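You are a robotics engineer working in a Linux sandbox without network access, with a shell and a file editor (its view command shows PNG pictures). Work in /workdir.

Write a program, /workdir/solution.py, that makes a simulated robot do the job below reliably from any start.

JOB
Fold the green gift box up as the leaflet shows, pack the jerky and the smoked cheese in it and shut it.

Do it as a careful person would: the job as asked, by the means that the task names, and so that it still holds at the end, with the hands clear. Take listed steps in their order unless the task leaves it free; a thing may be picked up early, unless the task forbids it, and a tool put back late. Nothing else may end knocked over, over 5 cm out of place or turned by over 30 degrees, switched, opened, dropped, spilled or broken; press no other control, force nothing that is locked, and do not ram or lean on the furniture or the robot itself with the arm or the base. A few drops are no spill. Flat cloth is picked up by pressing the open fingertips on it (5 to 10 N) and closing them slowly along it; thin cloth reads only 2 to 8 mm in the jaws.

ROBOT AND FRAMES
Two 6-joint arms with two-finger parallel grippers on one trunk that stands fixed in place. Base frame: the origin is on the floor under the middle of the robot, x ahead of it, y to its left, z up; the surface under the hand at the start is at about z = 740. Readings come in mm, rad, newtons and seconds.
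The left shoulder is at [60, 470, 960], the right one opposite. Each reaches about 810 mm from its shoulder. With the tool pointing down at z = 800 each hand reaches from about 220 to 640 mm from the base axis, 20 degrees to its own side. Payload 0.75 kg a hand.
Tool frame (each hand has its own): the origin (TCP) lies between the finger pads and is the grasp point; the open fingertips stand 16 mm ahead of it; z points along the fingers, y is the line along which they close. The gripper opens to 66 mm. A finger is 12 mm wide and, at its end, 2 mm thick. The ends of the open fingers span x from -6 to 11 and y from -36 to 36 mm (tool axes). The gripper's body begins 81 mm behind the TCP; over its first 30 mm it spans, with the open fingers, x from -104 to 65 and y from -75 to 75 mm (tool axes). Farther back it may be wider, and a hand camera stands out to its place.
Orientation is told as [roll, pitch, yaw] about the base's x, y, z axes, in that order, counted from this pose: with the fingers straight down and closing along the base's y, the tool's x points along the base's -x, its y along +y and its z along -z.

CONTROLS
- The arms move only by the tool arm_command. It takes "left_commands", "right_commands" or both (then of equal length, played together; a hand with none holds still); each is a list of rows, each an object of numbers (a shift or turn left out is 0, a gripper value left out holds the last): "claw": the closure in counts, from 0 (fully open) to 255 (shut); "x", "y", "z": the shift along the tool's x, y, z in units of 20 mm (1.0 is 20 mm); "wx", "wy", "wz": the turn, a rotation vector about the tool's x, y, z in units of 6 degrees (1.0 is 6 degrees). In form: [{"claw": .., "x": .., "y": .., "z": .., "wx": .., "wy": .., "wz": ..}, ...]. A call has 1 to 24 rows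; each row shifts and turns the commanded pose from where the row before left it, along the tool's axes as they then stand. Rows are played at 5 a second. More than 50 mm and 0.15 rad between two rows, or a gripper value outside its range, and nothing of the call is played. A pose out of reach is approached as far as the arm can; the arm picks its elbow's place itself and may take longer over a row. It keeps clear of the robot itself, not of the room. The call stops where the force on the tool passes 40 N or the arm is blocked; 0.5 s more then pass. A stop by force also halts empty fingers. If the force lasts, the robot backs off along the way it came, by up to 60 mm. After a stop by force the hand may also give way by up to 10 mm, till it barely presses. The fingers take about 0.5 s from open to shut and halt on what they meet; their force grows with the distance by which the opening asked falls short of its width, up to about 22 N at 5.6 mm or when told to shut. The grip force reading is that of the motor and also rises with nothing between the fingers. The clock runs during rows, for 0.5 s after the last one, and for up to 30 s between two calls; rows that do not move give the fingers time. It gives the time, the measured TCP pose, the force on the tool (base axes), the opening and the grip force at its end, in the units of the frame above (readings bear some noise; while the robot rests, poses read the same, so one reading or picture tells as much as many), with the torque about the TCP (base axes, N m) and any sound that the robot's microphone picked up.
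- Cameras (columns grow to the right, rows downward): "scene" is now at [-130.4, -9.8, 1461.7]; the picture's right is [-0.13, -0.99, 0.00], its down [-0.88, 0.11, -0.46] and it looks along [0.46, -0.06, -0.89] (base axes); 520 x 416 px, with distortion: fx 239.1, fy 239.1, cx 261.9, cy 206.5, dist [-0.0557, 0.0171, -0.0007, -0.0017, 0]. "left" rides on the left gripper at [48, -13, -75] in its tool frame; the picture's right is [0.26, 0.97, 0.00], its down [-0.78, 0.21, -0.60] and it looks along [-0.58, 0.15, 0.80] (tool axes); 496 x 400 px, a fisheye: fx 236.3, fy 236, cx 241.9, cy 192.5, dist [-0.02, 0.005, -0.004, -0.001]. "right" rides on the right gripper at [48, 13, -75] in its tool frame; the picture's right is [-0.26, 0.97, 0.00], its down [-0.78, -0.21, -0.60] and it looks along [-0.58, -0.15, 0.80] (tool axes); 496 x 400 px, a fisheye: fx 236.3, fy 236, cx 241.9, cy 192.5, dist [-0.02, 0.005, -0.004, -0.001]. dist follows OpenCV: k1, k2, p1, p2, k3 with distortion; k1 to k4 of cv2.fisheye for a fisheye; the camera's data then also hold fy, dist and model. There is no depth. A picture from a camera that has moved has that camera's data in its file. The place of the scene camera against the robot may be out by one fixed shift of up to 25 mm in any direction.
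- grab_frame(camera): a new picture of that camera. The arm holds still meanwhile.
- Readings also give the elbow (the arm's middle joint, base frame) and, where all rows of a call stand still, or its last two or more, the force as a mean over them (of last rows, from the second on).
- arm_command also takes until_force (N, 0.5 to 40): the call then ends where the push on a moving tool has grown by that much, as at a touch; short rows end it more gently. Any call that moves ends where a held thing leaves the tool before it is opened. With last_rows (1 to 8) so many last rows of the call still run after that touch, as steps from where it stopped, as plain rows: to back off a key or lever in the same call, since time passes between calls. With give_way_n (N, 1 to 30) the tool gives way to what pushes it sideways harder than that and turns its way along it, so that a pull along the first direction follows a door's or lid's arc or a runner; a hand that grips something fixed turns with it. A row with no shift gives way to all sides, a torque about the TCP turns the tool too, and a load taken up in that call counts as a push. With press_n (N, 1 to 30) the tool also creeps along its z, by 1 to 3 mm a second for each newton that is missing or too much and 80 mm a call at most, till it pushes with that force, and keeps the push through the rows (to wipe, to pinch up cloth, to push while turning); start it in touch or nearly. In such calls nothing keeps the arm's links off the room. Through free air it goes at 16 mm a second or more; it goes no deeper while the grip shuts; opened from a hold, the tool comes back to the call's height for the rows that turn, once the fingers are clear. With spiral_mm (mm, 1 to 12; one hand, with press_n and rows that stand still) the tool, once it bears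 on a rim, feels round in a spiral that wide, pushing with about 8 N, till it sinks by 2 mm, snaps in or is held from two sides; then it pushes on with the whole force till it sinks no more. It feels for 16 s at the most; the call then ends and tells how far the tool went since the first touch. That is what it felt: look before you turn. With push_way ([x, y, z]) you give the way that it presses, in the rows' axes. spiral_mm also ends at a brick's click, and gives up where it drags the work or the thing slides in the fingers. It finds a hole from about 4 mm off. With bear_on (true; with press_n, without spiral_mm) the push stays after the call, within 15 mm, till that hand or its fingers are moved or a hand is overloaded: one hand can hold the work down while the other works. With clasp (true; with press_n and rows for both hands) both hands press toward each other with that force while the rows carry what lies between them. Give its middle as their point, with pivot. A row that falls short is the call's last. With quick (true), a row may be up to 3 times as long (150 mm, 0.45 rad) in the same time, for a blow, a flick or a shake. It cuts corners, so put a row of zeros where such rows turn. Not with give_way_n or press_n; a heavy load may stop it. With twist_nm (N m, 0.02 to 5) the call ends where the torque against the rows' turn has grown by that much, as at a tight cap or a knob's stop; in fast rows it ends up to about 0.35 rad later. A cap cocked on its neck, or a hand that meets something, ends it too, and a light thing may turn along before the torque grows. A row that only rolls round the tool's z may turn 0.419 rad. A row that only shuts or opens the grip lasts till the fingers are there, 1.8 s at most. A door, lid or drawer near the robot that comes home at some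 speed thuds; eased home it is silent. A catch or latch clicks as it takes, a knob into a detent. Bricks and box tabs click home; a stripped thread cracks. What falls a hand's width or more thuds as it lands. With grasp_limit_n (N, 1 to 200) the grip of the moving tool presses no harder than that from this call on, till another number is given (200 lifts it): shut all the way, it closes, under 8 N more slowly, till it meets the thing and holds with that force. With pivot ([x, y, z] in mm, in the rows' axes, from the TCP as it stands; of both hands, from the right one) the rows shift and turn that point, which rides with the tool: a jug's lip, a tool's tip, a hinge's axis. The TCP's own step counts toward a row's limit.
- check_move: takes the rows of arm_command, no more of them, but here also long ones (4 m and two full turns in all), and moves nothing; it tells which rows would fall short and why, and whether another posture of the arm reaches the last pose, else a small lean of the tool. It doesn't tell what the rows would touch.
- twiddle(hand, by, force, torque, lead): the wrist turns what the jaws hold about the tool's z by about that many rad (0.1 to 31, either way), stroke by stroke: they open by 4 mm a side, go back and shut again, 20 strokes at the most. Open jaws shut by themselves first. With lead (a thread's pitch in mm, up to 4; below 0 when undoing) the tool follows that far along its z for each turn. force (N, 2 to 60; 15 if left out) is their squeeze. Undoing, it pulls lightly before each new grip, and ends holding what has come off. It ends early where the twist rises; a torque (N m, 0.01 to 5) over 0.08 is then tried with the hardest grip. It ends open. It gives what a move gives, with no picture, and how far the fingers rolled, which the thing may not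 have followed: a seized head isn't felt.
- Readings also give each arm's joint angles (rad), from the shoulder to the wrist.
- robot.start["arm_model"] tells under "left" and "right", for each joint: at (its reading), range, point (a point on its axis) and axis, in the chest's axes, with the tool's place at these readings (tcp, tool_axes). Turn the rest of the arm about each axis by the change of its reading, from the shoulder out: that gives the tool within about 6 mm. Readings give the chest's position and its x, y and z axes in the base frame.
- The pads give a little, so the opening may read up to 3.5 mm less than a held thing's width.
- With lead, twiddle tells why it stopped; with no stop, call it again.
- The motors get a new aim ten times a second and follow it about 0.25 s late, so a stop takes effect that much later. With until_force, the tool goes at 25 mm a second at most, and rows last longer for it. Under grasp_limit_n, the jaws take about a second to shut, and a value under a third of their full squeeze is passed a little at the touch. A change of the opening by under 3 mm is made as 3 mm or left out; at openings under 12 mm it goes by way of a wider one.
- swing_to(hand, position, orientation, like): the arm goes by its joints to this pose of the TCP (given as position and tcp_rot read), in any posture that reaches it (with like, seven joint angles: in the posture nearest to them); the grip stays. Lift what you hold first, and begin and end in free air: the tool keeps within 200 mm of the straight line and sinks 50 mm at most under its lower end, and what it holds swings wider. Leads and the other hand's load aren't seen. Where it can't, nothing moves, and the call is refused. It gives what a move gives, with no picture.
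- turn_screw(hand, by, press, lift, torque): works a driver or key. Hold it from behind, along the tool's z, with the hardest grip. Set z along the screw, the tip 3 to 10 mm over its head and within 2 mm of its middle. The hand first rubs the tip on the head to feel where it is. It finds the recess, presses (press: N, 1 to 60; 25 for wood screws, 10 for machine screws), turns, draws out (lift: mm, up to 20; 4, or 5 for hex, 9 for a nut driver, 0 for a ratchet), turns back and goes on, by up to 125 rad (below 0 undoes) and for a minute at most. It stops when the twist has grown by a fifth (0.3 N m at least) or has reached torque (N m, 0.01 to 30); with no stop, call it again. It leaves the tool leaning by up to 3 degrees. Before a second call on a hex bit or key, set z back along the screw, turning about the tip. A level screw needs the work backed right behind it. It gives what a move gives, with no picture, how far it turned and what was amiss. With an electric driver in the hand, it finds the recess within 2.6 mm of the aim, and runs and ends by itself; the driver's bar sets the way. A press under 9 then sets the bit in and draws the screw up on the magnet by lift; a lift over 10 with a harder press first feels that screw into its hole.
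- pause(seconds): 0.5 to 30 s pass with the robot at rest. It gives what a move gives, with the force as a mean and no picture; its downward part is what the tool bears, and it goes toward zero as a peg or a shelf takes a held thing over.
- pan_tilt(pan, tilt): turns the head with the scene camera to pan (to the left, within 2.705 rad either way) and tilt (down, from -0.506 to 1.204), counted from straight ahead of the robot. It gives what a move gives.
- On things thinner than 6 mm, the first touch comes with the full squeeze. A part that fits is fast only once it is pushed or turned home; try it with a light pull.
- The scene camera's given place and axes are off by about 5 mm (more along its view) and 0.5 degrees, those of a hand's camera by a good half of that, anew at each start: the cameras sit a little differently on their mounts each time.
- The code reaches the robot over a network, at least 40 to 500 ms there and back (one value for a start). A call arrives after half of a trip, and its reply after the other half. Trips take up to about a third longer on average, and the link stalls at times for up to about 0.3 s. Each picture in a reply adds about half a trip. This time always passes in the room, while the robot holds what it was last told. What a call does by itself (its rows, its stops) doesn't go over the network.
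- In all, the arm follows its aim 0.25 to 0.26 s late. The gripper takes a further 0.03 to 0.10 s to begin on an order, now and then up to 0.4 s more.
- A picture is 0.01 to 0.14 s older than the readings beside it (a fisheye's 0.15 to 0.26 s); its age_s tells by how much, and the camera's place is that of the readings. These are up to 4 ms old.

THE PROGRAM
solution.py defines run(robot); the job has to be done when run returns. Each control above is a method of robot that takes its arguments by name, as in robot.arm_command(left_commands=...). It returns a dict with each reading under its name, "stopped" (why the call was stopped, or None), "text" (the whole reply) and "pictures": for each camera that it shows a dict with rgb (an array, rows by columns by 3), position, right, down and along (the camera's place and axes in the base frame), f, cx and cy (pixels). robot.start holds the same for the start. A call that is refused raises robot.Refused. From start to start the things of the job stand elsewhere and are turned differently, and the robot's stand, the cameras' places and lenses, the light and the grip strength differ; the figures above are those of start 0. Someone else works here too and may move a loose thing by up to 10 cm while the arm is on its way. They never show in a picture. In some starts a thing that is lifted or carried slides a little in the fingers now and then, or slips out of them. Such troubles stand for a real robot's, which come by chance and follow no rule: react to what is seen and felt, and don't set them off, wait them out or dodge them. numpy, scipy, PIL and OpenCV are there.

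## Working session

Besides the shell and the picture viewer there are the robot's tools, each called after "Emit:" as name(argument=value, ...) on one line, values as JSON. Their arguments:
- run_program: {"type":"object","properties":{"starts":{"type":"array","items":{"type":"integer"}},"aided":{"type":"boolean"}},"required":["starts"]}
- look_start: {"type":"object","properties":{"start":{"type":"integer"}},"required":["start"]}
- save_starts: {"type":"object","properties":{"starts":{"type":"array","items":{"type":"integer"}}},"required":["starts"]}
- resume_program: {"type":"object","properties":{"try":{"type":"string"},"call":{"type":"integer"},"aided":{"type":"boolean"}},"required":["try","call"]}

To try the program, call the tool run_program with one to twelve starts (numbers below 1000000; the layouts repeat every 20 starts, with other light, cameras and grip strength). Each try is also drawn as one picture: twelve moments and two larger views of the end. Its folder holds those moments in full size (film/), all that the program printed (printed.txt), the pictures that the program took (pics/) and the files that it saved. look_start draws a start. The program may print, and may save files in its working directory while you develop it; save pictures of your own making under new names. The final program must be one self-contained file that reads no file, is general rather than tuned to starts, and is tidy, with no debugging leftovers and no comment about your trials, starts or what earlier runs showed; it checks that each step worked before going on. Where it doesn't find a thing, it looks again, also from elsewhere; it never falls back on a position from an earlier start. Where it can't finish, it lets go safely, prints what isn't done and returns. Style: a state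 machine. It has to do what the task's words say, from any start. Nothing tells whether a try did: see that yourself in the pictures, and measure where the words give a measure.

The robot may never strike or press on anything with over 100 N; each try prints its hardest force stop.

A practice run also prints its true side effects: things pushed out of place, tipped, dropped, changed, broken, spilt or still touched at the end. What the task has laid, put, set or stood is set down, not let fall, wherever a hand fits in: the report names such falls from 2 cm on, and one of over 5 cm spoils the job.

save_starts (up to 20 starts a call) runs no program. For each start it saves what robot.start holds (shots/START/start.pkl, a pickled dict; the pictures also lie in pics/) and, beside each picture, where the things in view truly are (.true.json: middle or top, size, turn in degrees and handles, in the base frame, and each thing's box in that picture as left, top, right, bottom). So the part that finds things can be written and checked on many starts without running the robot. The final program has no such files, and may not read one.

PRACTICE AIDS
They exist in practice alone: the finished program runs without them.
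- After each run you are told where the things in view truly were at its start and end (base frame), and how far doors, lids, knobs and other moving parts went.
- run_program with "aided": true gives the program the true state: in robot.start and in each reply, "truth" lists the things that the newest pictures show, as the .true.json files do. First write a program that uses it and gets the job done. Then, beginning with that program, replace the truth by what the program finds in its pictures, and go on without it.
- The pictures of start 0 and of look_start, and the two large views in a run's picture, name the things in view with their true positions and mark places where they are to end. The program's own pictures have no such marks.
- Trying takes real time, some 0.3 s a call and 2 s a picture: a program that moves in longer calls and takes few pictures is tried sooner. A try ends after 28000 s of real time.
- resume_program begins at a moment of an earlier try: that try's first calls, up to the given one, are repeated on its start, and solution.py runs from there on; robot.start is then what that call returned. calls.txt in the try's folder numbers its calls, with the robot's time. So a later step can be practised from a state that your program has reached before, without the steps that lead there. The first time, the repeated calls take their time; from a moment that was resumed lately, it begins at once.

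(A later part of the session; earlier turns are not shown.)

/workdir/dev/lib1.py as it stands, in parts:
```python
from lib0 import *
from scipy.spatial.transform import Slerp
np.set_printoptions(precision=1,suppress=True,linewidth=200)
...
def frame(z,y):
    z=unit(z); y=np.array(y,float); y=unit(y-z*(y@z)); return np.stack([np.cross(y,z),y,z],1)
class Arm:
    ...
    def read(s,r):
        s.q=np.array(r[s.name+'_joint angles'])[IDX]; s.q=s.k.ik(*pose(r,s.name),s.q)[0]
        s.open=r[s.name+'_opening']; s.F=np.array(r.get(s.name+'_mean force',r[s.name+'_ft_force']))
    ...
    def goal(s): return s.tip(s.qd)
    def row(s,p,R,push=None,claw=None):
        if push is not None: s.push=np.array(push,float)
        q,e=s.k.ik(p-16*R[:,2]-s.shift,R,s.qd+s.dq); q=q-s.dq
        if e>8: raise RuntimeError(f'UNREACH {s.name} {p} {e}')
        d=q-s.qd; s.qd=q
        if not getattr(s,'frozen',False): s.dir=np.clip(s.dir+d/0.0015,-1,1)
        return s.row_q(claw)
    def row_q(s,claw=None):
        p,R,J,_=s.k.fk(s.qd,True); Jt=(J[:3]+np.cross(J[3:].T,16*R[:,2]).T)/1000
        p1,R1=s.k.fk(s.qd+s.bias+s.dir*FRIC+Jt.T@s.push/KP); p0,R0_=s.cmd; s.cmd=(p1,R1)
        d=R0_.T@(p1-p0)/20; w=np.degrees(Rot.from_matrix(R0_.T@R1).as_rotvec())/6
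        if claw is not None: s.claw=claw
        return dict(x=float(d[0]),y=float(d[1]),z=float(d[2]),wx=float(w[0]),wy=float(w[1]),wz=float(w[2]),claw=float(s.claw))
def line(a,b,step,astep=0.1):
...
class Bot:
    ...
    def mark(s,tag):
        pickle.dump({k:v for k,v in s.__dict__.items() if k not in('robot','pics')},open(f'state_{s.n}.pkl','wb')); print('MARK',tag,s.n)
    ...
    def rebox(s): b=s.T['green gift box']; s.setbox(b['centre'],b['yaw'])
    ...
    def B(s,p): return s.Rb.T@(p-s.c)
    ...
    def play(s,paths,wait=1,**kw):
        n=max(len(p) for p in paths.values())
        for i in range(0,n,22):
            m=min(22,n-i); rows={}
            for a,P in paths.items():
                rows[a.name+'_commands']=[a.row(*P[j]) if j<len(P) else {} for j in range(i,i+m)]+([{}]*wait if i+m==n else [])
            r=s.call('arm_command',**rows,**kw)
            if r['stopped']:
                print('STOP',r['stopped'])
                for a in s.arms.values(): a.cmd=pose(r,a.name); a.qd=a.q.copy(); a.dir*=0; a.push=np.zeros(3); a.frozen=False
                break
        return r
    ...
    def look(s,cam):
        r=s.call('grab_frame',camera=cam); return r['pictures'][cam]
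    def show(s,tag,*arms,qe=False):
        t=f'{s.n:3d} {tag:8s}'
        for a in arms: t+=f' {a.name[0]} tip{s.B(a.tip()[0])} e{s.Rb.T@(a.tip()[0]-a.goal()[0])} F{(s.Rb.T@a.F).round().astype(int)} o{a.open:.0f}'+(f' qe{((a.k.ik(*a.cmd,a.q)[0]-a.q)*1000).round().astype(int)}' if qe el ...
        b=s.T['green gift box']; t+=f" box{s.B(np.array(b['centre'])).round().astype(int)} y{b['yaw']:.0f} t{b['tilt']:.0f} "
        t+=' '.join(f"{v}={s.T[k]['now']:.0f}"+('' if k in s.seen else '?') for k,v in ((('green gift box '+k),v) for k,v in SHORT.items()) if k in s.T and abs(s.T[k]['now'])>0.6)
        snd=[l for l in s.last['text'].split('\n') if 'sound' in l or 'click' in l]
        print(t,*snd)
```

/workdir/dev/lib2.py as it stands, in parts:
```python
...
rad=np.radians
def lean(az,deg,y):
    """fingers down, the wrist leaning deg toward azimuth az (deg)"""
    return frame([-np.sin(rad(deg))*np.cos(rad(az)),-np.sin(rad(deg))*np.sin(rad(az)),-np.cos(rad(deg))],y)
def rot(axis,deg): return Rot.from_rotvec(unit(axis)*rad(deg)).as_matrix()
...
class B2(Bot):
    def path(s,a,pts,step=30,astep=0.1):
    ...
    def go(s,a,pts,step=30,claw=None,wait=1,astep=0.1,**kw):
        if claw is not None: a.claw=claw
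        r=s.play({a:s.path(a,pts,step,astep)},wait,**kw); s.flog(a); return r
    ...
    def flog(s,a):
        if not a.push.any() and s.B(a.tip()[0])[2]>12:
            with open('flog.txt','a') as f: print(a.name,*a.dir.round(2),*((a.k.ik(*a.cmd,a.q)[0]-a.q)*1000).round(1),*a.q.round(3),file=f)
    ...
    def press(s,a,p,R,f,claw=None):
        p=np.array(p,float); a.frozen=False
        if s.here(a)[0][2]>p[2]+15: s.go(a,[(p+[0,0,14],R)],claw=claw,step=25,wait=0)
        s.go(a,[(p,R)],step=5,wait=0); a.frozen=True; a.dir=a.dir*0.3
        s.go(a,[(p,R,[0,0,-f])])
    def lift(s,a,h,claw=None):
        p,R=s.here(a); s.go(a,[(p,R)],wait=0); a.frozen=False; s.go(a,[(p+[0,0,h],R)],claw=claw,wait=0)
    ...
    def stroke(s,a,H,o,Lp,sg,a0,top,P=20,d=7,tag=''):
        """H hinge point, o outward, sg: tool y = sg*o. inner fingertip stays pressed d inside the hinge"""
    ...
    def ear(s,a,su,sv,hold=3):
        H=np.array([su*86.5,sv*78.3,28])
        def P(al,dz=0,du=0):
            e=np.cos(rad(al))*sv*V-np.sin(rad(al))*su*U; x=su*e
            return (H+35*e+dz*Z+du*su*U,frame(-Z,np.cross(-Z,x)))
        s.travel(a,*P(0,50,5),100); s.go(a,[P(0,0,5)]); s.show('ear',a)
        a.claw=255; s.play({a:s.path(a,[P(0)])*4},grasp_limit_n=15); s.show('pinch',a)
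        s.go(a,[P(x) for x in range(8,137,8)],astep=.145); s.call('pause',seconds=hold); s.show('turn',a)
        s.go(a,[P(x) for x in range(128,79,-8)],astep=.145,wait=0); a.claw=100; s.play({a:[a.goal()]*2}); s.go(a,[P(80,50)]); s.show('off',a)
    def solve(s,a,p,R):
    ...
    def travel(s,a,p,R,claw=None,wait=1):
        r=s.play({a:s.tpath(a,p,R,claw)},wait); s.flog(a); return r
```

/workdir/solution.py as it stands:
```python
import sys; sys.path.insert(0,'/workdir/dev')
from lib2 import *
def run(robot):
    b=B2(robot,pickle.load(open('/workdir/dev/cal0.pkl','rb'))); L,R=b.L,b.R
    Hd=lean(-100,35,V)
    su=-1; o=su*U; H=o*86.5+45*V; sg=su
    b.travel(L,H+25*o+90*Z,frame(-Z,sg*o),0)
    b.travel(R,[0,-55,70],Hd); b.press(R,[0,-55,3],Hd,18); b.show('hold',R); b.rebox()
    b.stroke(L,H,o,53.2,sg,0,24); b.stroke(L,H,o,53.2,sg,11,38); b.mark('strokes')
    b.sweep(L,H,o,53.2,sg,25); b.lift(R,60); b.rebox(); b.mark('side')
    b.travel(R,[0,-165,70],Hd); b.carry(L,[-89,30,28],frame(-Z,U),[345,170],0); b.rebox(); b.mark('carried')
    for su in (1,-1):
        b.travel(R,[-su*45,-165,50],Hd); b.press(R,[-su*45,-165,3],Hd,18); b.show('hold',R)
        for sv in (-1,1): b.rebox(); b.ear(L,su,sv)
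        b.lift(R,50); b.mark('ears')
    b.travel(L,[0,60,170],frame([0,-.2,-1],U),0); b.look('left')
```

```bash
cd /workdir && head -12 runs/020_start0/printed.txt | cut -c1-200; python3 - <<'E'
import numpy as np,glob
np.set_printoptions(precision=1,suppress=True,linewidth=200)
D=[l.split() for f in glob.glob('runs/*/flog.txt') for l in open(f)]
for h in('left','right'):
    A=np.array([[float(x) for x in d[1:]] for d in D if d[0]==h])
    for j in range(6):
        o=f'{h} {j}'
        for s in(1,-1):
            e=A[A[:,j]*s>0.99,6+j]
            if len(e): o+=f'  {s:+d}: n{len(e)} '+str(np.percentile(e,[10,50,90]))
        print(o)
E
```

```text
 39 hold     r tip[  1.2 -55.7   4.2] e[ 1.2 -0.7  1.2] F[ 5 11 16] o0 box[0 1 1] y0 t0 Rs=78 RFe=-1 RBe=-1
 42 press    l tip[-113.3   42.4    1.6] e[-0.9 -2.6 -0.3] F[ 2 -2 16] o66 box[0 0 1] y0 t0 Rs=78 RFe=-1 RBe=-1
 43 close    l tip[-110.7   42.5    1.9] e[-1.1 -2.5 -0.1] F[-1  2 12] o59 box[0 0 1] y0 t0 Rs=78 RFe=-1 RBe=-1
 44 roll     l tip[-107.4   42.7   14.5] e[-1.  -2.3 -0.4] F[-10   9  25] o57 box[0 0 1] y0 t0 Ls=29 Rs=78 RFe=-1 RBe=-1
 46 open     l tip[-112.2   42.5   12.5] e[ 0.2 -2.5  2.7] F[ 4 -6 -6] o66 box[ 1 -1  1] y0 t0 Ls=10 Rs=78 RFe=-1 RBe=-1
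 48 press    l tip[-113.9   44.2    1.8] e[-1.5 -0.8 -0.1] F[ 0  2 18] o66 box[ 1 -1  1] y0 t0 Ls=10 Rs=78 RFe=-1 RBe=-1
 49 close    l tip[-109.9   44.2    2.1] e[-1.  -0.8  0.1] F[-2  3 14] o57 box[ 1 -1  1] y0 t0 Ls=10 Rs=78 RFe=-1 RBe=-1
STOP stopped in row 12 (left hand): the force on the tool passed its limit at 40 N (the readings are from after the stop) (hand on the other arm); the commanded pose is now the measured one
 50 roll     l tip[-106.2   36.8   20.6] e[0. 0. 0.] F[-22  18  29] o58 box[ 6 -6  1] y1 t0 Ls=16 Rs=78 RFe=-1 RBe=-1
 52 open     l tip[-110.1   46.1   11.1] e[2.4 1.1 1.2] F[ 5 -5 -5] o66 box[ 8 -6  2] y1 t0 Ls=16 Rs=78 RFe=-1 RBe=-1
MARK strokes 52
 53 sweep    l tip[-45.2  47.5  38.7] e[9.8 2.5 1.5] F[-7  5  2] o66 box[18 -7  2] y-1 t0 Ls=18 Rs=78 RFe=-1 RBe=-1
left 0  +1: n24 [-0.7  2.4  5.8]  -1: n12 [-8.2 -4.7  1.9]
left 1  +1: n22 [ 5.3 10.2 15.7]  -1: n14 [-21.5 -13.4  -6.4]
left 2  +1: n15 [-5.4  5.3 17.7]  -1: n15 [-235.6  -11.2   -6.2]
left 3  +1: n7 [-17.6   6.5  68.7]  -1: n7 [-15.5 -12.2  -8.7]
left 4  +1: n20 [ 1.8  9.3 49.2]  -1: n16 [-8.9  0.6 12.1]
left 5  +1: n19 [-2.2  8.4 12.6]  -1: n11 [-4.7  2.  28.4]
right 0  +1: n12 [-0.8  4.3  7.2]  -1: n5 [-4.3  1.9  2.3]
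right 1  +1: n9 [-11.1  -3.9   8.2]  -1: n9 [-39.  -32.4 -14.1]
right 2  +1: n6 [-1.9  9.1 31.8]  -1: n9 [-5.3 -1.4 11.6]
right 3  +1: n10 [-17.8  21.   41.6]  -1: n8 [10.6 22.5 29.6]
right 4  +1: n8 [-15.7  -9.4  -3.1]  -1: n10 [-17.3  -5.7   6.2]
right 5  +1: n9 [-14.1  -8.6   5.5]  -1: n9 [-35.6 -12.3  12.5]
```

```bash
cd /workdir && cat > dev/clear.py <<'E'
import numpy as np
def hand_pts(op):
    P=[(x,y,z) for x in np.linspace(-104,65,8) for y in np.linspace(-75,75,7) for z in (-97,-127,-160) if not(x<-60 and abs(y)>51)]
    for s in(1,-1):
        for z,t,x0,x1 in((0,2,-5,6),(-20,11,-7,12),(-45,23,-10,25),(-71,35,-15,45),(-97,35,-15,50)):
            P+=[(x,s*(op/2+y),z) for x in(x0,x1) for y in(0,t)]
    return np.array(P,float)
def dist(Q,p,R,op):
    q=(Q-p)@R
    def box(lo,hi): return np.linalg.norm(np.maximum(np.maximum(np.array(lo)-q,q-np.array(hi)),0),axis=1).min()
    return min(box([-60,-75,-170],[65,75,-97]),box([-104,-51,-170],[65,51,-97]),box([-15,-op/2-35,-97],[48,op/2+35,-60]),box([-9,-op/2-20,-60],[25,op/2+20,-25]),box([-6,-op/2-6,-25],[10,op/2+6,0]))
def clear(A,B):
    PA=hand_pts(A[2])@A[1].T+A[0]; PB=hand_pts(B[2])@B[1].T+B[0]
    return min(dist(PA,*B),dist(PB,*A)),PA,PB
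E
cat > dev/dry.py <<'E'
import sys,importlib.util; sys.path.insert(0,'/workdir/dev')
import lib2,lib1
from lib2 import *
os.makedirs('/tmp/dry',exist_ok=True); os.chdir('/tmp/dry')
class Fake:
    Refused=RuntimeError
    def __init__(s): s.start={'clock':1}
def call(s,f,**kw):
    s.n+=1
    for k,rows in kw.items():
        if k.endswith('commands'):
            for r in rows:
                if r and (np.linalg.norm([r['x'],r['y'],r['z']])>2.5 or np.linalg.norm([r['wx'],r['wy'],r['wz']])*rad(6)>0.15): print('ROW TOO LONG',s.n,k,r)
    for a in s.arms.values(): a.q=a.qd.copy(); a.open=66*(1-a.claw/255)
    return dict(stopped=None,pictures={'left':0,'right':0,'scene':0})
Bot.call=call; Bot.rebox=lambda s:None; Bot.mark=lambda s,t:print('MARK',t,s.n); Bot.show=lambda s,*a,**k:None; B2.flog=lambda s,a:None
sp=importlib.util.spec_from_file_location('sol','/workdir/solution.py'); m=importlib.util.module_from_spec(sp); sp.loader.exec_module(m); m.run(Fake())
E
python3 - <<'E'
s=open('/workdir/dev/lib1.py').read()
old=s[s.index("            for a,P in paths.items():"):s.index("            r=s.call('arm_command',**rows,**kw)")]
new="""            rows={a.name+'_commands':[] for a in paths}; worst=99; low=99
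            for j in range(i,i+m):
                for a,P in paths.items(): rows[a.name+'_commands'].append(a.row(*P[j]) if j<len(P) else {})
                c,PA,PB=clear(*[(*a.goal(),66*(1-a.claw/255)) for a in s.arms.values()]); worst=min(worst,c); low=min(low,PA[:154,2].min()-740,PB[:154,2].min()-740)
            if worst<20 or low<20: print(f'CLEAR call {s.n+1} hands {worst:.0f} table {low:.0f}')
            if i+m==n:
                for v in rows.values(): v+=[{}]*wait
"""
s=s.replace(old,new).replace("from lib0 import *","from lib0 import *\nfrom clear import clear").replace(":154",":144")
open('/workdir/dev/lib1.py','w').write(s)
s=open('/workdir/solution.py').read()
s=s.replace("sg=su","sg=-su").replace("-55","-65").replace("45*V","50*V").replace("[-89,30,28],frame(-Z,U)","[-89,30,28],frame(-Z,-U)")
open('/workdir/solution.py','w').write(s)
E
python3 dev/dry.py
```

```text
MARK strokes 53
MARK side 59
MARK carried 67
CLEAR call 73 hands 1 table 33
CLEAR call 74 hands 1 table 33
CLEAR call 75 hands 0 table 33
CLEAR call 77 hands 0 table 33
CLEAR call 78 hands 0 table 33
CLEAR call 79 hands 3 table 33
MARK ears 89
CLEAR call 94 hands 1 table 33
CLEAR call 95 hands 0 table 33
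CLEAR call 96 hands 0 table 33
CLEAR call 97 hands 0 table 33
CLEAR call 99 hands 0 table 33
CLEAR call 100 hands 0 table 33
CLEAR call 101 hands 9 table 33
ROW TOO LONG 107 left_commands {'x': 0.2066589048803269, 'y': 0.3678077314452049, 'z': -0.016407670746623318, 'wx': 0.002488985160213438, 'wy': 0.027377644096147943, 'wz': -1.4867149471409336, 'claw': 255.0}
MARK ears 111
```

```bash
cd /workdir && cat > dev/s1.py <<'E'
import sys; sys.path.insert(0,'/workdir/dev')
from lib2 import *
import itertools
st=pickle.load(open('runs/019_start0/state_34.pkl','rb')); b=B2.__new__(B2); b.__dict__.update(st); R=b.arms['right']
for su in(1,-1):
    H=np.array([su*86.5,-78.3,28]); E=[]
    for al in range(0,137,15):
        e=-np.cos(rad(al))*V-np.sin(rad(al))*su*U; E.append((H+30*e,frame(-Z,np.cross(-Z,su*e)),10))
    out=[]
    for az,ln,tw,uu in itertools.product((-140,-120,-100,-80,-60),(30,36,42),range(0,360,45),(50,68)):
        O=lean(az,ln,rot(Z,az+tw)@U); A=(np.array([-su*uu,-178,3.]),O,0)
        c=min(clear(A,e)[0] for e in E); P=clear(A,E[0])[1][:144]; low=P[:,2].min(); 
        if low<28 or c<12 or (P[P[:,2]<95,0]+330).min(initial=999)<190: continue
        err=max(b.solve(R,A[0]+[x,y,740],O)[1] for x,y in((365,230),(325,160)))
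        q=b.solve(R,A[0]+[345,170,740],O)[0]
        if err<1: out.append((round(c),round(low),az,ln,tw,uu,O[:,0].round(1),q.round(1)))
    for o in sorted(out,key=lambda o:-o[0])[:8]: print(su,*o)
E
python3 dev/s1.py
```

```text
1 17 31 -80 30 45 50 [0.5 0.8 0.4] [1.  0.7 1.7 0.8 0.5 2.3]
1 15 35 -80 36 315 50 [ 0.7 -0.5 -0.5] [ 0.9  0.7  1.8  1.2  0.5 -2.6]
1 12 32 -80 42 270 68 [ 0.1 -0.7 -0.7] [ 0.9  0.7  1.9  1.5  0.5 -2.2]
-1 19 31 -80 30 135 68 [-0.8  0.5  0.4] [0.8 0.9 1.3 0.6 0.7 1. ]
```

```bash
cd /workdir && python3 - <<'E'
s=open('/workdir/solution.py').read()
s=s.replace("b.travel(R,[-su*45,-165,50],Hd); b.press(R,[-su*45,-165,3],Hd,18)","Hd=lean(-85,29,rot(Z,-su*42)@U); b.travel(R,[-su*65,-178,50],Hd); b.press(R,[-su*65,-178,3],Hd,18)")
open('/workdir/solution.py','w').write(s)
s=open('/workdir/dev/lib2.py').read()
s=s.replace("H+35*e","H+32*e").replace("astep=.145","astep=.142")
open('/workdir/dev/lib2.py','w').write(s)
E
python3 dev/dry.py
```

```text
MARK strokes 53
MARK side 59
MARK carried 67
MARK ears 89
CLEAR call 97 hands 12 table 32
CLEAR call 99 hands 19 table 32
CLEAR call 100 hands 19 table 32
ROW TOO LONG 107 left_commands {'x': 0.1907710985114981, 'y': 0.3466668013577877, 'z': -0.014766431447055497, 'wx': 0.0024179693993898943, 'wy': 0.025219509516715435, 'wz': -1.486854205335429, 'claw': 255.0}
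MARK ears 111
```

```bash
cd /workdir && python3 - <<'E'
s=open('/workdir/dev/lib1.py').read()
old=s[s.index("p0,R0_=s.cmd; s.cmd=(p1,R1)"):s.index("        if claw is not None: s.claw=claw\n        return dict")]
new="""p0,R0_=s.cmd
        d=R0_.T@(p1-p0); w=Rot.from_matrix(R0_.T@R1).as_rotvec(); k=max(1,np.linalg.norm(d)/49,np.linalg.norm(w)/0.148); d=d/k; w=w/k
        s.cmd=(p0+R0_@d,R0_@Rot.from_rotvec(w).as_matrix()); d=d/20; w=np.degrees(w)/6
"""
s=s.replace(old,new).replace("for v in rows.values(): v+=[{}]*wait","for a in paths: rows[a.name+'_commands']+=[a.row_q() for _ in range(wait)]").replace("for i in range(0,n,22):\n            m=min(22,n-i)","for i in range(0,n,21):\n            m=min(21,n-i)")
open('/workdir/dev/lib1.py','w').write(s)
E
python3 dev/dry.py
```

```text
MARK strokes 53
MARK side 59
MARK carried 67
MARK ears 89
CLEAR call 97 hands 12 table 32
CLEAR call 99 hands 19 table 32
CLEAR call 100 hands 19 table 32
MARK ears 111
```

Emit:
resume_program(try="019_start0", call=34, aided=true)

```text
start 0: the program ran to its end; ended at 248 s after 79 calls; force stops 0; side effects: none; picture: runs/021_start0/film.png
truly, at the start (base frame, mm): green gift box middle [338.0, 16.0, 741.0], turned 1.0 degrees; jerky middle [381.0, -315.0, 750.0], turned 174.0 degrees; green gift box inside top [338.0, 17.0, 743.0], turned 1.0 degrees; smoked cheese middle [466.0, -228.0, 751.0], turned 161.0 degrees; green gift box left side middle [224.0, 14.0, 741.0], turned to -0.0 degrees (shut 90.0, open 0.0); green gift box back wall middle [336.0, 124.0, 741.0], turned to -0.0 degrees (shut 90.0, open 0.0); green gift box left back ear middle [223.0, 122.0, 741.0], turned to 0.0 degrees (shut 90.0, open 0.0); green gift box front wall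 middle [339.0, -93.0, 741.0], turned to -0.0 degrees (shut 90.0, open 0.0); green gift box left front ear middle [226.0, -93.0, 741.0], turned to -0.0 degrees (shut 90.0, open 0.0); condenser middle [408.0, -513.0, 748.0], turned -90.0 degrees; green gift box wall top middle [340.0, -122.0, 741.0], turned to -0.0 degrees (shut 90.0, open 0.0); breaker points middle [333.0, -513.0, 748.0], turned -90.0 degrees; green gift box right side middle [451.0, 17.0, 741.0], turned to -0.0 degrees (shut 90.0, open 0.0); green gift box inner wall middle [340.0, -152.0, 741.0], turned to -0.0 degrees (shut 90.0, open 0.0); green gift box right back ear middle [449.0, 125.0, 741.0], turned to 0.0 degrees (shut 90.0, open 0.0); green gift box right front ear middle [452.0, -90.0, 741.0], turned to -0.0 degrees (shut 90.0, open 0.0)
truly, at the end (base frame, mm): green gift box middle [342.0, 170.0, 742.0], turned 0.0 degrees; jerky middle [381.0, -315.0, 750.0], turned 174.0 degrees; green gift box inside top [342.0, 172.0, 743.0], turned 0.0 degrees; smoked cheese middle [466.0, -228.0, 751.0], turned 161.0 degrees; green gift box inner wall middle [341.0, 3.0, 741.0], turned to 0.1 degrees (shut 90.0, open 0.0); green gift box wall top middle [341.0, 32.0, 742.0], turned to -0.1 degrees (shut 90.0, open 0.0); green gift box right front ear middle [405.0, 85.0, 773.0], turned to 76.8 degrees (shut 90.0, open 0.0); green gift box front wall middle [341.0, 62.0, 742.0], turned to 0.0 degrees (shut 90.0, open 0.0); green gift box left back ear middle [278.0, 255.0, 773.0], turned to 76.9 degrees (shut 90.0, open 0.0); green gift box right back ear middle [406.0, 254.0, 773.0], turned to 78.3 degrees (shut 90.0, open 0.0); green gift box left front ear middle [277.0, 86.0, 773.0], turned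 to 76.6 degrees (shut 90.0, open 0.0); gift box leaflet middle [598.0, 36.0, 873.0], turned -91.0 degrees; green gift box back wall middle [342.0, 279.0, 741.0], turned to -0.0 degrees (shut 90.0, open 0.0); green gift box left side middle [250.0, 171.0, 768.0], turned to 78.4 degrees (shut 90.0, open 0.0); green gift box right side middle [434.0, 170.0, 768.0], turned to 78.3 degrees (shut 90.0, open 0.0); green gift box lid middle [342.0, 382.0, 741.0], turned to 0.0 degrees (shut 90.0, open 0.0)
truly, parts that move: green gift box left side turns from 90 (shut) to 0 (open) degrees: -0 at the start, -0 to 137.2 on the way, 78.4 at the end; green gift box back wall turns from 90 (shut) to 0 (open) degrees: -0 at the start, -0.5 to 0.2 on the way, -0 at the end; green gift box left back ear turns from 90 (shut) to 0 (open) degrees: 0 at the start, -5.2 to 134.7 on the way, 76.9 at the end; green gift box front wall turns from 90 (shut) to 0 (open) degrees: -0 at the start, -2.5 to 0.2 on the way, 0 at the end; green gift box left front ear turns from 90 (shut) to 0 (open) degrees: -0 at the start, -5.2 to 134.5 on the way, 76.6 at the end; green gift box wall top turns from 90 (shut) to 0 (open) degrees: -0 at the start, -0.1 to 0.7 on the way, -0.1 at the end; green gift box right side turns from 90 (shut) to 0 (open) degrees: -0 at the start, -0 to 90.2 on the way, 78.3 at the end; green gift box inner wall turns from 90 (shut) to 0 (open) degrees: -0 at the start, -0 to 1.5 on the way, 0.1 at the end
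 RBe=-1
MARK carried 67
 71 hold     r tip[ -60.  -177.8    4.2] e[5.  0.2 1.2] F[ 0  0 16] o0 box[0 1 2] y-1 t0 Ls=78 Rs=78 LFe=-1 RFe=-1 LBe=-1 RBe=-1
 73 ear      l tip[  91.8 -113.    28.4] e[ 0.3 -2.7  0.4] F[ 0 -1  3] o40 box[0 0 2] y-1 t0 Ls=78 Rs=78 LFe=-1 RFe=-1 LBe=-1 RBe=-1
 74 pinch    l tip[  86.2 -112.1   25.5] e[-0.3 -1.8 -2.5] F[ 10 -10  -4] o2 box[0 0 2] y0 t0 Ls=78 Rs=90 LFe=-1 RFe=1 LBe=-1 RBe=-1
 76 turn     l tip[ 63.3 -53.6  25.7] e[-1.   1.7 -2.3] F[ 8 -8  0] o2 box[ 3 -1  2] y-1 t0 Ls=78 Rs=89 LFe=-1 RFe=135 LBe=-1 RBe=-1
 79 off      l tip[ 54.  -86.7  76.5] e[-1.  -2.8 -1.5] F[ 0  1 -5] o40 box[ 3 -1  2] y-1 t0 Ls=78 Rs=78 LFe=-1 RFe=77 LBe=-1 RBe=-1 F=-1
 81 ear      l tip[ 90.3 106.8  28.3] e[-1.2 -3.5  0.3] F[ 2 -1  3] o40 box[0 0 2] y-1 t0 Ls=78 Rs=78 LFe=-1 RFe=77 LBe=-1 RBe=-1 F=-1
 82 pinch    l tip[ 84.4 106.3  28.3] e[-2.1 -4.   0.3] F[ 7 -3 -3] o2 box[-1  0  2] y-1 t0 Ls=78 Rs=90 LFe=-1 RFe=77 LBe=-1
 84 turn     l tip[66.6 59.  28.8] e[2.3 3.8 0.8] F[-6  8  2] o2 box[-1  0  2] y-1 t0 Ls=78 Rs=88 LFe=-1 RFe=77 LBe=-1 RBe=137
 87 off      l tip[54.  82.1 79.4] e[-1.  -1.7  1.4] F[ 0  0 -5] o40 box[-3  0  2] y-1 t0 Ls=78 Rs=78 LFe=-1 RFe=77 LBe=-1 RBe=78
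MARK ears 89
 93 hold     r tip[  68.5 -177.8    3.6] e[3.5 0.2 0.6] F[ 4  4 18] o0 box[-2  1  2] y0 t0 Ls=78 Rs=78 LFe=-1 RFe=77 LBe=-1 RBe=78
 95 ear      l tip[ -91.4 -109.4   29.5] e[0.1 0.9 1.5] F[ 0 -1  2] o40 box[0 0 2] y0 t0 Ls=78 Rs=78 LFe=-1 RFe=77 LBe=-1 RBe=78
 96 pinch    l tip[ -87.2 -111.5   29.7] e[-0.7 -1.2  1.7] F[-4  5  2] o2 box[0 0 2] y-1 t0 Ls=90 Rs=78 LFe=1 RFe=77 LBe=-1 RBe=78
CLEAR call 97 hands 13 table 32
 98 turn     l tip[-64.5 -54.5  29.4] e[-0.3  0.8  1.4] F[ 4 -5 -4] o2 box[-2  0  2] y0 t0 Ls=90 Rs=78 LFe=134 RFe=77 LBe=-1 RBe=78
CLEAR call 99 hands 20 table 32
CLEAR call 100 hands 20 table 32
101 off      l tip[-56.  -84.4  79.3] e[-1.  -0.5  1.3] F[ 2 -1 -5] o40 box[-3 -1  2] y0 t0 Ls=78 Rs=78 LFe=77 RFe=77 LBe=-1 RBe=78
103 ear      l tip[-90.7 109.   29.8] e[ 0.8 -1.3  1.8] F[ 1 -1  4] o40 box[0 0 2] y0 t0 Ls=78 Rs=78 LFe=77 RFe=77 LBe=-1 RBe=78
104 pinch    l tip[-85.6 107.5  29.5] e[ 0.9 -2.8  1.5] F[-4  4  3] o2 box[1 1 2] y0 t0 Ls=91 Rs=78 LFe=77 RFe=77 LBe=1 RBe=78
106 turn     l tip[-65.1  58.8  29.5] e[-0.8  3.5  1.5] F[-6 10  6] o2 box[2 1 2] y0 t0 Ls=90 Rs=78 LFe=77 RFe=77 LBe=135 RBe=78
109 off      l tip[-55.2  81.3  80.4] e[-0.2 -2.5  2.4] F[ 0  0 -6] o40 box[2 1 2] y0 t0 Ls=78 Rs=78 LFe=77 RFe=77 LBe=77 RBe=78
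MARK ears 111
```

```bash
cd /workdir && head -16 runs/021_start0/printed.txt | cut -c1-130; python3 dev/mont.py - -1: 1 1.5; cp solution.py dev/stage_sides_ears.py
```

```text
 40 hold     r tip[  2.9 -66.    4.2] e[ 2.9 -1.   1.2] F[ 4  8 17] o0 box[0 1 2] y0 t0 Rs=78 RFe=-1 RBe=-1
 43 press    l tip[-114.6   47.5    1.9] e[-2.1 -2.5  0. ] F[ 2 -2 11] o66 box[0 0 1] y0 t0 Rs=78 RFe=-1 RBe=-1
 44 close    l tip[-112.6   47.9    2.1] e[-3.  -2.1  0.2] F[-1  0 14] o55 box[0 0 1] y0 t0 Rs=78 RFe=-1 RBe=-1
 45 roll     l tip[-109.4   48.    14. ] e[-3. -2. -1.] F[-10   9  24] o54 box[0 0 1] y0 t0 Ls=27 Rs=78 RFe=-1 RBe=-1
 47 open     l tip[-112.9   46.5   12.7] e[-0.4 -3.5  2.9] F[ 5 -5 -5] o66 box[0 0 1] y0 t0 Ls=8 Rs=78 RFe=-1 RBe=-1
 49 press    l tip[-113.8   48.6    1.9] e[-1.3 -1.4  0.1] F[-1  1 15] o66 box[0 0 1] y0 t0 Ls=8 Rs=78 RFe=-1 RBe=-1
 50 close    l tip[-110.6   49.1    1.8] e[-1.7 -0.9 -0.2] F[-1  1 12] o57 box[0 0 1] y0 t0 Ls=8 Rs=78 RFe=-1 RBe=-1
 51 roll     l tip[-102.8   49.3   19.7] e[-1.6 -0.7 -0.3] F[-14  13  30] o54 box[ 0 -1  1] y0 t0 Ls=52 Rs=78 RFe=-1 RBe=-1
 53 open     l tip[-112.8   46.5   12.5] e[-0.3 -3.5  2.7] F[ 6 -6 -6] o66 box[ 0 -1  1] y0 t0 Ls=24 Rs=78 RFe=-1 RBe=-1
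MARK strokes 53
 54 sweep    l tip[-53.4  46.3  39.9] e[ 1.6 -3.7  2.7] F[-11   5   4] o66 box[ 2 -1  1] y-1 t0 Ls=89 Rs=78 RFe=-1 RBe=-1
 56 sweep    l tip[-24.1  46.   28.1] e[ 1.9 -4.   1.6] F[-10   5   6] o66 box[ 2 -2  1] y-1 t0 Ls=137 Rs=78 LFe=-5 RFe=-1 LBe=-5 
 57 back     l tip[-78.4  48.3  70.1] e[-0.9 -1.7  1.9] F[ 6 -5 -5] o66 box[ 2 -2  1] y-1 t0 Ls=78 Rs=78 LFe=-1 RFe=-1 LBe=-1 RBe=
MARK side 59
 63 pinch    l tip[-91.6  27.9  28. ] e[-2.6 -2.1 -0. ] F[1 0 4] o2 box[-3  0  1] y-1 t0 Ls=89 Rs=78 LFe=-1 RFe=-1 LBe=-1 RBe=-1
 65 carry    l tip[-90.4  27.9  28.4] e[-1.4 -2.1  0.4] F[ 0 -1  2] o2 box[-3 -1  2] y0 t0 Ls=89 Rs=78 LFe=-1 RFe=-1 LBe=-1 RBe=-1
```

View /workdir/v.png

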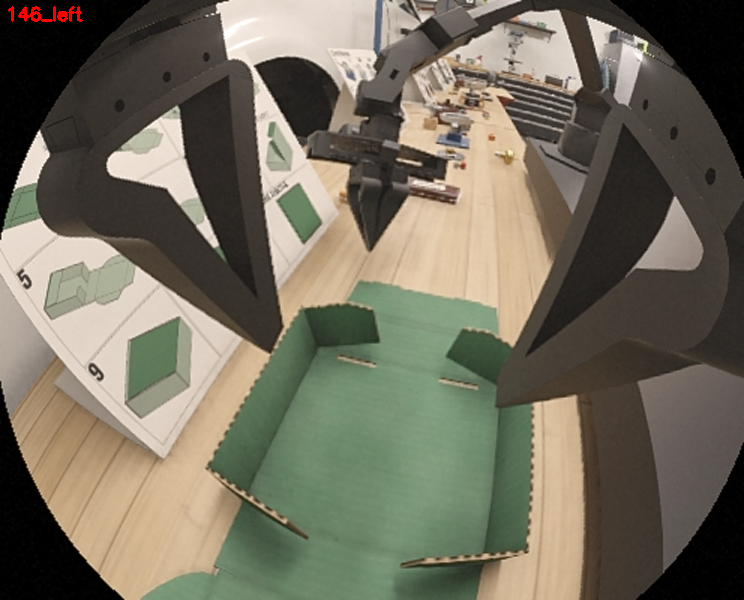

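```bash
cd /workdir && echo "021_start0 111" > dev/resume.txt && cat >> dev/lib2.py <<'E'
    def chain(s,F,T,I,r,off=1.5):
        """point on the outer face of the inner wall, r from its hinge"""
        d=lambda a: -np.cos(rad(a))*V+np.sin(rad(a))*Z
        return -81.6*V+1.5*Z+53.1*d(F)+6.6*d(F+T)+r*d(F+T+I)+off*d(F+T+I-90)
    def curl(s,a,u,I0,hold=2):
        P=[]
        for t in np.linspace(0,1,17):
            F,T,I=78*t,46*t,I0+(55-I0)*t; ln=np.interp(t,[0,.35],[0,28]); g=np.interp(t,[0,.3],[66,32]); O=lean(-90,ln,V)
            h=np.interp(t,[0,.45],[9,16]); psi=F+T+I
            tip=s.chain(F,T,I,50.2)+h*O[:,2] if psi<90-ln else s.chain(F,T,I,50.2-h)
            tip[2]=max(tip[2],3); k=np.interp(t,[0,.06,.3],[0,3,1.5])
            P.append((u*U+tip+g/2*O[:,1],O,k*V,255*(1-g/66)))
        for i in range(0,17,4): s.go(a,P[i:i+4],step=12); s.show('curl',a)
        s.call('pause',seconds=hold); s.look('left')
        s.go(a,[p[:2] for p in P[14:7:-2]]+[(P[8][0]+[0,-40,25],O)],step=20); s.show('off',a)
E
cat > solution.py <<'E'
import sys; sys.path.insert(0,'/workdir/dev')
from lib2 import *
def run(robot):
    b=B2(robot,pickle.load(open('/workdir/dev/cal0.pkl','rb'))); L,R=b.L,b.R
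    Hl=lean(90,28,U); H=np.array([12,-141.3,0])
    b.travel(L,[0,55,80],Hl,255); b.press(L,[0,55,3],Hl,18); b.show('hold',L); b.rebox()
    b.travel(R,H+[0,-26,50],frame(-Z,V),0)
    b.stroke(R,H,-V,50.2,-1,0,24,P=18); b.stroke(R,H,-V,50.2,-1,10,24,P=18); b.mark('strokes')
    b.curl(R,12,16); b.look('left'); b.mark('curled')
E
python3 dev/dry.py
```

```text
Traceback (most recent call last):
  File "/workdir/dev/dry.py", line 17, in <module>
    sp=importlib.util.spec_from_file_location('sol','/workdir/solution.py'); m=importlib.util.module_from_spec(sp); sp.loader.exec_module(m); m.run(Fake())
                                                                                                                                              ~~~~~^^^^^^^^
  File "/workdir/solution.py", line 8, in run
    b.stroke(R,H,-V,50.2,-1,0,24,P=18); b.stroke(R,H,-V,50.2,-1,10,24,P=18); b.mark('strokes')
    ~~~~~~~~^^^^^^^^^^^^^^^^^^^^^^^^^^
  File "/workdir/dev/lib2.py", line 63, in stroke
    s.play({a:[S(p,G(p)) for p in np.linspace(-2,top,int(top/4)+2)[1:]]},wait=3); s.show('roll',a)
    ~~~~~~^^^^^^^^^^^^^^^^^^^^^^^^^^^^^^^^^^^^^^^^^^^^^^^^^^^^^^^^^^^^^^^^^^^^^^
  File "/workdir/dev/lib1.py", line 70, in play
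    for a,P in paths.items(): rows[a.name+'_commands'].append(a.row(*P[j]) if j<len(P) else {})
                                                              ~~~~~^^^^^^^
  File "/workdir/dev/lib1.py", line 24, in row
    if e>8: raise RuntimeError(f'UNREACH {s.name} {p} {e}')
            ^^^^^^^^^^^^^^^^^^^^^^^^^^^^^^^^^^^^^^^^^^^^^^^
RuntimeError: UNREACH right [352.    8.1 749.3] 8.92762077344264
```

Emit:
resume_program(try="021_start0", call=111, aided=true)

```text
start 0: the program crashed; ended at 261 s after 9 calls; force stops 0; side effects: jerky box is still touched; jerky box roll is still touched; jerky box inner is still touched; picture: runs/022_start0/film.png
truly, at the start (base frame, mm): green gift box middle [338.0, 16.0, 741.0], turned 1.0 degrees; jerky middle [381.0, -315.0, 750.0], turned 174.0 degrees; green gift box inside top [338.0, 17.0, 743.0], turned 1.0 degrees; smoked cheese middle [466.0, -228.0, 751.0], turned 161.0 degrees; green gift box left side middle [224.0, 14.0, 741.0], turned to -0.0 degrees (shut 90.0, open 0.0); green gift box back wall middle [336.0, 124.0, 741.0], turned to -0.0 degrees (shut 90.0, open 0.0); green gift box left back ear middle [223.0, 122.0, 741.0], turned to 0.0 degrees (shut 90.0, open 0.0); green gift box front wall middle [339.0, -93.0, 741.0], turned to -0.0 degrees (shut 90.0, open 0.0); green gift box left front ear middle [226.0, -93.0, 741.0], turned to -0.0 degrees (shut 90.0, open 0.0); condenser middle [408.0, -513.0, 748.0], turned -90.0 degrees; green gift box wall top middle [340.0, -122.0, 741.0], turned to -0.0 degrees (shut 90.0, open 0.0); breaker points middle [333.0, -513.0, 748.0], turned -90.0 degrees; green gift box right side middle [451.0, 17.0, 741.0], turned to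 -0.0 degrees (shut 90.0, open 0.0); green gift box inner wall middle [340.0, -152.0, 741.0], turned to -0.0 degrees (shut 90.0, open 0.0); green gift box right back ear middle [449.0, 125.0, 741.0], turned to 0.0 degrees (shut 90.0, open 0.0); green gift box right front ear middle [452.0, -90.0, 741.0], turned to -0.0 degrees (shut 90.0, open 0.0)
truly, at the end (base frame, mm): green gift box middle [343.0, 169.0, 741.0], turned 0.0 degrees; jerky middle [381.0, -315.0, 750.0], turned 174.0 degrees; green gift box inside top [343.0, 171.0, 743.0], turned 0.0 degrees; smoked cheese middle [466.0, -228.0, 751.0], turned 161.0 degrees; green gift box inner wall middle [343.0, 2.0, 741.0], turned to 0.1 degrees (shut 90.0, open 0.0); green gift box wall top middle [343.0, 31.0, 741.0], turned to -0.0 degrees (shut 90.0, open 0.0); green gift box back wall middle [344.0, 277.0, 741.0], turned to 0.0 degrees (shut 90.0, open 0.0); green gift box front wall middle [343.0, 61.0, 741.0], turned to -0.0 degrees (shut 90.0, open 0.0); green gift box left back ear middle [280.0, 254.0, 773.0], turned to 76.8 degrees (shut 90.0, open 0.0); green gift box right back ear middle [407.0, 253.0, 773.0], turned to 78.3 degrees (shut 90.0, open 0.0); green gift box right front ear middle [407.0, 84.0, 773.0], turned to 76.7 degrees (shut 90.0, open 0.0); green gift box left side middle [251.0, 170.0, 768.0], turned to 78.4 degrees (shut 90.0, open 0.0); green gift box right side middle [435.0, 169.0, 768.0], turned to 78.3 degrees (shut 90.0, open 0.0); green gift box left front ear middle [279.0, 84.0, 773.0], turned to 76.6 degrees (shut 90.0, open 0.0); green gift box lid middle [344.0, 380.0, 741.0], turned to -0.0 degrees (shut 90.0, open 0.0); green gift box left lid wing middle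 [242.0, 384.0, 742.0], turned to 0.1 degrees (shut 90.0, open 0.0)
truly, parts that move: green gift box left side turns from 90 (shut) to 0 (open) degrees: -0 at the start, -0 to 137.2 on the way, 78.4 at the end; green gift box back wall turns from 90 (shut) to 0 (open) degrees: -0 at the start, -0.5 to 0.2 on the way, 0 at the end; green gift box left back ear turns from 90 (shut) to 0 (open) degrees: 0 at the start, -5.2 to 134.7 on the way, 76.8 at the end; green gift box front wall turns from 90 (shut) to 0 (open) degrees: -0 at the start, -2.5 to 0.2 on the way, -0 at the end; green gift box left front ear turns from 90 (shut) to 0 (open) degrees: -0 at the start, -5.2 to 134.5 on the way, 76.6 at the end; green gift box wall top turns from 90 (shut) to 0 (open) degrees: -0 at the start, -0.1 to 0.7 on the way, -0 at the end; green gift box right side turns from 90 (shut) to 0 (open) degrees: -0 at the start, -0 to 90.2 on the way, 78.3 at the end; green gift box inner wall turns from 90 (shut) to 0 (open) degrees: -0 at the start, -0 to 1.5 on the way, 0.1 at the end
115 hold     l tip[ 2.  50.3  6.5] e[ 2.  -4.7  3.5] F[-3  2 18] o0 box[ 3 -1  1] y0 t0 Ls=78 Rs=78 LFe=77 RFe=77 LBe=77 RBe=78
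119 press    r tip[  14.  -169.6    2.1] e[ 2.  -2.3  0.2] F[-6 -8 21] o66 box[0 0 1] y0 t0 Ls=78 Rs=78 LFe=77 RFe=77 LBe=77 RBe=78
120 close    r tip[  14.2 -163.     2.1] e[ 2.2 -0.1  0.1] F[ 0  1 19] o53 box[0 0 1] y0 t0 Ls=78 Rs=78 LFe=77 RFe=77 LBe=77 RBe=78
Traceback (most recent call last):
  File "solution.py", line 8, in run
    b.stroke(R,H,-V,50.2,-1,0,24,P=18); b.stroke(R,H,-V,50.2,-1,10,24,P=18); b.mark('strokes')
    ~~~~~~~~^^^^^^^^^^^^^^^^^^^^^^^^^^
  File "/workdir/dev/lib2.py", line 63, in stroke
    s.play({a:[S(p,G(p)) for p in np.linspace(-2,top,int(top/4)+2)[1:]]},wait=3); s.show('roll',a)
    ~~~~~~^^^^^^^^^^^^^^^^^^^^^^^^^^^^^^^^^^^^^^^^^^^^^^^^^^^^^^^^^^^^^^^^^^^^^^
  File "/workdir/dev/lib1.py", line 70, in play
    for a,P in paths.items(): rows[a.name+'_commands'].append(a.row(*P[j]) if j<len(P) else {})
                                                              ~~~~~^^^^^^^
  File "/workdir/dev/lib1.py", line 24, in row
    if e>8: raise RuntimeError(f'UNREACH {s.name} {p} {e}')
            ^^^^^^^^^^^^^^^^^^^^^^^^^^^^^^^^^^^^^^^^^^^^^^^
RuntimeError: UNREACH right [355.    7.1 749.3] 12.422882381725382
```

```bash
cd /workdir && python3 - <<'E'
s=open('/workdir/dev/lib2.py').read()
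s=s.replace("ln=np.interp(t,[0,.35],[0,28])","ln=np.interp(t,[0,.35],[12,28])")
s=s.replace("        for i in range(0,17,4): s.go(a,P[i:i+4]","        p,O=P[0][:2]; s.travel(a,p+[0,-14,50],O,0); s.go(a,[(p+[0,-10,10],O),(p*[1,1,0]+[0,-8,2+33*O[2,1]],O)],step=12); s.show('pre',a)\n        for i in range(0,17,4): s.go(a,P[i:i+4]")
open('/workdir/dev/lib2.py','w').write(s)
E
cat > solution.py <<'E'
import sys; sys.path.insert(0,'/workdir/dev')
from lib2 import *
def run(robot):
    b=B2(robot,pickle.load(open('/workdir/dev/cal0.pkl','rb'))); L,R=b.L,b.R
    Hl=lean(90,28,U); H=np.array([12,-141.3,0])
    b.travel(R,[0,-320,110],lean(-90,15,V),0)
    b.travel(L,H+[0,-26,90],frame(-Z,V),0)
    b.stroke(L,H,-V,50.2,-1,0,24,P=18); b.stroke(L,H,-V,50.2,-1,10,24,P=18); b.lift(L,80); b.mark('strokes')
    b.travel(L,[0,55,80],Hl,255); b.press(L,[0,55,5.5],Hl,18); b.show('hold',L); b.rebox(); b.mark('hold')
    b.curl(R,12,16); b.look('left'); b.mark('curled')
E
python3 dev/dry.py
```

```text
MARK strokes 128
MARK hold 132
MARK curled 143
```

Emit:
resume_program(try="021_start0", call=111, aided=true)

```text
start 0: the program ran to its end; ended at 301 s after 32 calls; force stops 0; side effects: jerky box is still touched; jerky box inner is still touched; picture: runs/023_start0/film.png
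truly, at the start (base frame, mm): green gift box middle [338.0, 16.0, 741.0], turned 1.0 degrees; jerky middle [381.0, -315.0, 750.0], turned 174.0 degrees; green gift box inside top [338.0, 17.0, 743.0], turned 1.0 degrees; smoked cheese middle [466.0, -228.0, 751.0], turned 161.0 degrees; green gift box left side middle [224.0, 14.0, 741.0], turned to -0.0 degrees (shut 90.0, open 0.0); green gift box back wall middle [336.0, 124.0, 741.0], turned to -0.0 degrees (shut 90.0, open 0.0); green gift box left back ear middle [223.0, 122.0, 741.0], turned to 0.0 degrees (shut 90.0, open 0.0); green gift box front wall middle [339.0, -93.0, 741.0], turned to -0.0 degrees (shut 90.0, open 0.0); green gift box left front ear middle [226.0, -93.0, 741.0], turned to -0.0 degrees (shut 90.0, open 0.0); condenser middle [408.0, -513.0, 748.0], turned -90.0 degrees; green gift box wall top middle [340.0, -122.0, 741.0], turned to -0.0 degrees (shut 90.0, open 0.0); breaker points middle [333.0, -513.0, 748.0], turned -90.0 degrees; green gift box right side middle [451.0, 17.0, 741.0], turned to -0.0 degrees (shut 90.0, open 0.0); green gift box inner wall middle [340.0, -152.0, 741.0], turned to -0.0 degrees (shut 90.0, open 0.0); green gift box right back ear middle [449.0, 125.0, 741.0], turned to 0.0 degrees (shut 90.0, open 0.0); green gift box right front ear middle [452.0, -90.0, 741.0], turned to -0.0 degrees (shut 90.0, open 0.0)
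truly, at the end (base frame, mm): green gift box middle [342.0, 181.0, 741.0], turned 0.0 degrees; jerky middle [381.0, -315.0, 750.0], turned 174.0 degrees; green gift box inside top [342.0, 182.0, 743.0], turned 0.0 degrees; smoked cheese middle [466.0, -228.0, 751.0], turned 161.0 degrees; green gift box inner wall middle [342.0, 77.0, 825.0], turned to 5.6 degrees (shut 90.0, open 0.0); green gift box wall top middle [342.0, 83.0, 796.0], turned to 0.3 degrees (shut 90.0, open 0.0); green gift box front wall middle [342.0, 91.0, 767.0], turned to 73.6 degrees (shut 90.0, open 0.0); green gift box back wall middle [342.0, 289.0, 741.0], turned to 0.0 degrees (shut 90.0, open 0.0); green gift box right front ear middle [415.0, 100.0, 779.0], turned to 86.0 degrees (shut 90.0, open 0.0); green gift box right back ear middle [416.0, 265.0, 778.0], turned to 78.1 degrees (shut 90.0, open 0.0); green gift box left back ear middle [269.0, 266.0, 778.0], turned to 76.6 degrees (shut 90.0, open 0.0); green gift box left front ear middle [269.0, 100.0, 779.0], turned to 85.8 degrees (shut 90.0, open 0.0); green gift box right side middle [441.0, 181.0, 765.0], turned to 62.2 degrees (shut 90.0, open 0.0); green gift box left side middle [243.0, 181.0, 765.0], turned to 62.2 degrees (shut 90.0, open 0.0); green gift box lid middle [342.0, 392.0, 741.0], turned to -0.0 degrees (shut 90.0, open 0.0); green gift box right lid wing middle [445.0, 395.0, 742.0], turned to 0.1 degrees (shut 90.0, open 0.0)
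truly, parts that move: green gift box left side turns from 90 (shut) to 0 (open) degrees: -0 at the start, -0 to 78.4 on the way, 62.2 at the end; green gift box back wall turns from 90 (shut) to 0 (open) degrees: -0 at the start, -0 to -0 on the way, 0 at the end; green gift box left back ear turns from 90 (shut) to 0 (open) degrees: 0 at the start, 0 to 76.9 on the way, 76.6 at the end; green gift box front wall turns from 90 (shut) to 0 (open) degrees: -0 at the start, -0.1 to 110 on the way, 73.6 at the end; green gift box left front ear turns from 90 (shut) to 0 (open) degrees: -0 at the start, -0 to 150.7 on the way, 85.8 at the end; green gift box wall top turns from 90 (shut) to 0 (open) degrees: -0 at the start, -0.6 to 13.2 on the way, 0.3 at the end; green gift box right side turns from 90 (shut) to 0 (open) degrees: -0 at the start, -0 to 78.3 on the way, 62.2 at the end; green gift box inner wall turns from 90 (shut) to 0 (open) degrees: -0 at the start, -0.5 to 20.6 on the way, 5.6 at the end
116 press    l tip[  11.6 -167.8    2.2] e[-0.4 -0.5  0.3] F[-2  4 19] o66 box[2 0 2] y0 t0 Ls=78 Rs=78 LFe=77 RFe=77 LBe=77 RBe=78
117 close    l tip[  11.4 -163.     2. ] e[-0.6 -0.1  0. ] F[ 4 -7 18] o56 box[2 0 2] y0 t0 Ls=78 Rs=78 LFe=77 RFe=77 LBe=77 RBe=78
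118 roll     l tip[  11.2 -160.3   14.7] e[-0.8 -0.6  0.3] F[ 7 -8 14] o55 box[2 1 2] y0 t0 Ls=78 Rs=78 LFe=77 RFe=77 LBe=77 RBe=78 T=13 I=15
120 open     l tip[  10.8 -168.4   11.8] e[-1.2 -1.1  1.9] F[-7 12  2] o66 box[2 6 2] y0 t0 Ls=78 Rs=78 LFe=76 RFe=77 LBe=77 RBe=78
122 press    l tip[  11.8 -169.6    2.4] e[-0.2 -2.3  0.5] F[  6 -10  16] o66 box[2 6 2] y0 t0 Ls=78 Rs=78 LFe=76 RFe=77 LBe=77 RBe=78
123 close    l tip[  11.9 -161.2    2. ] e[-0.1  1.1  0. ] F[ 2 -3 18] o49 box[2 6 2] y0 t0 Ls=78 Rs=78 LFe=76 RFe=77 LBe=77 RBe=78
124 roll     l tip[  12.  -158.2   14.1] e[-0.   0.8  0.1] F[ 6 -6 15] o49 box[2 6 2] y0 t0 Ls=78 Rs=78 LFe=76 RFe=77 LBe=77 RBe=78 T=6 I=20
126 open     l tip[   9.9 -169.4   12. ] e[-2.1 -2.1  2.1] F[-8 13  3] o66 box[ 1 10  2] y0 t0 Ls=78 Rs=78 LFe=76 RFe=77 LBe=77 RBe=78 I=5
MARK strokes 128
132 hold     l tip[ 2.5 52.3  6.9] e[ 2.5 -2.7  1.4] F[-1  0 13] o0 box[ 1 10  1] y0 t0 Ls=78 Rs=78 LFe=76 RFe=77 LBe=77 RBe=78 I=5?
MARK hold 132
134 pre      r tip[  15.8 -167.5    7. ] e[ 3.8 -3.6 -1.8] F[ -7 -12   6] o66 box[0 0 1] y0 t0 Ls=78 Rs=78 LFe=76 RFe=77 LBe=77 RBe=78 I=5
135 curl     r tip[  17.  -158.4   40.9] e[ 5.  -8.9 -8.7] F[ 8  7 -2] o46 box[0 0 1] y0 t0 Ls=78 Rs=78 LFe=76 RFe=77 LBe=77 RBe=78 F=6 T=11 I=17
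136 curl     r tip[  17.3 -122.5   72. ] e[ 5.3 -4.1 -6.4] F[ -6 -13   2] o32 box[0 1 1] y0 t0 Ls=78 Rs=78 LFe=76 RFe=77 LBe=77 RBe=78 F=40 T=9 I=15
137 curl     r tip[ 17.7 -82.7  82.3] e[ 5.7 -3.1 -3.9] F[ -8 -17   2] o32 box[0 1 1] y0 t0 Ls=74 Rs=74 LFe=84 RFe=84 LBe=77 RBe=78 F=73 T=6 I=12
138 curl     r tip[ 18.4 -49.   73.8] e[ 6.4 -2.2 -0. ] F[-11 -22   6] o33 box[1 1 1] y0 t0 Ls=69 Rs=72 LFe=136 RFe=146 LBe=77 RBe=78 F=102 T=5 I=6
139 curl     r tip[ 18.8 -42.7  72.4] e[ 6.8 -2.   3.9] F[ -8 -20   8] o34 box[1 1 1] y0 t0 Ls=65 Rs=65 LFe=151 RFe=151 LBe=77 RBe=78 F=108 T=3 I=3
STOP stopped in row 3 (right hand): the held thing left the tool; the commanded pose is now the measured one
142 off      r tip[ 13.7 -84.6  73.1] e[0. 0. 0.] F[ -7 -14   1] o31 box[1 1 1] y0 t0 Ls=62 Rs=62 LFe=86 RFe=86 LBe=77 RBe=78 F=74 I=6
MARK curled 143
```

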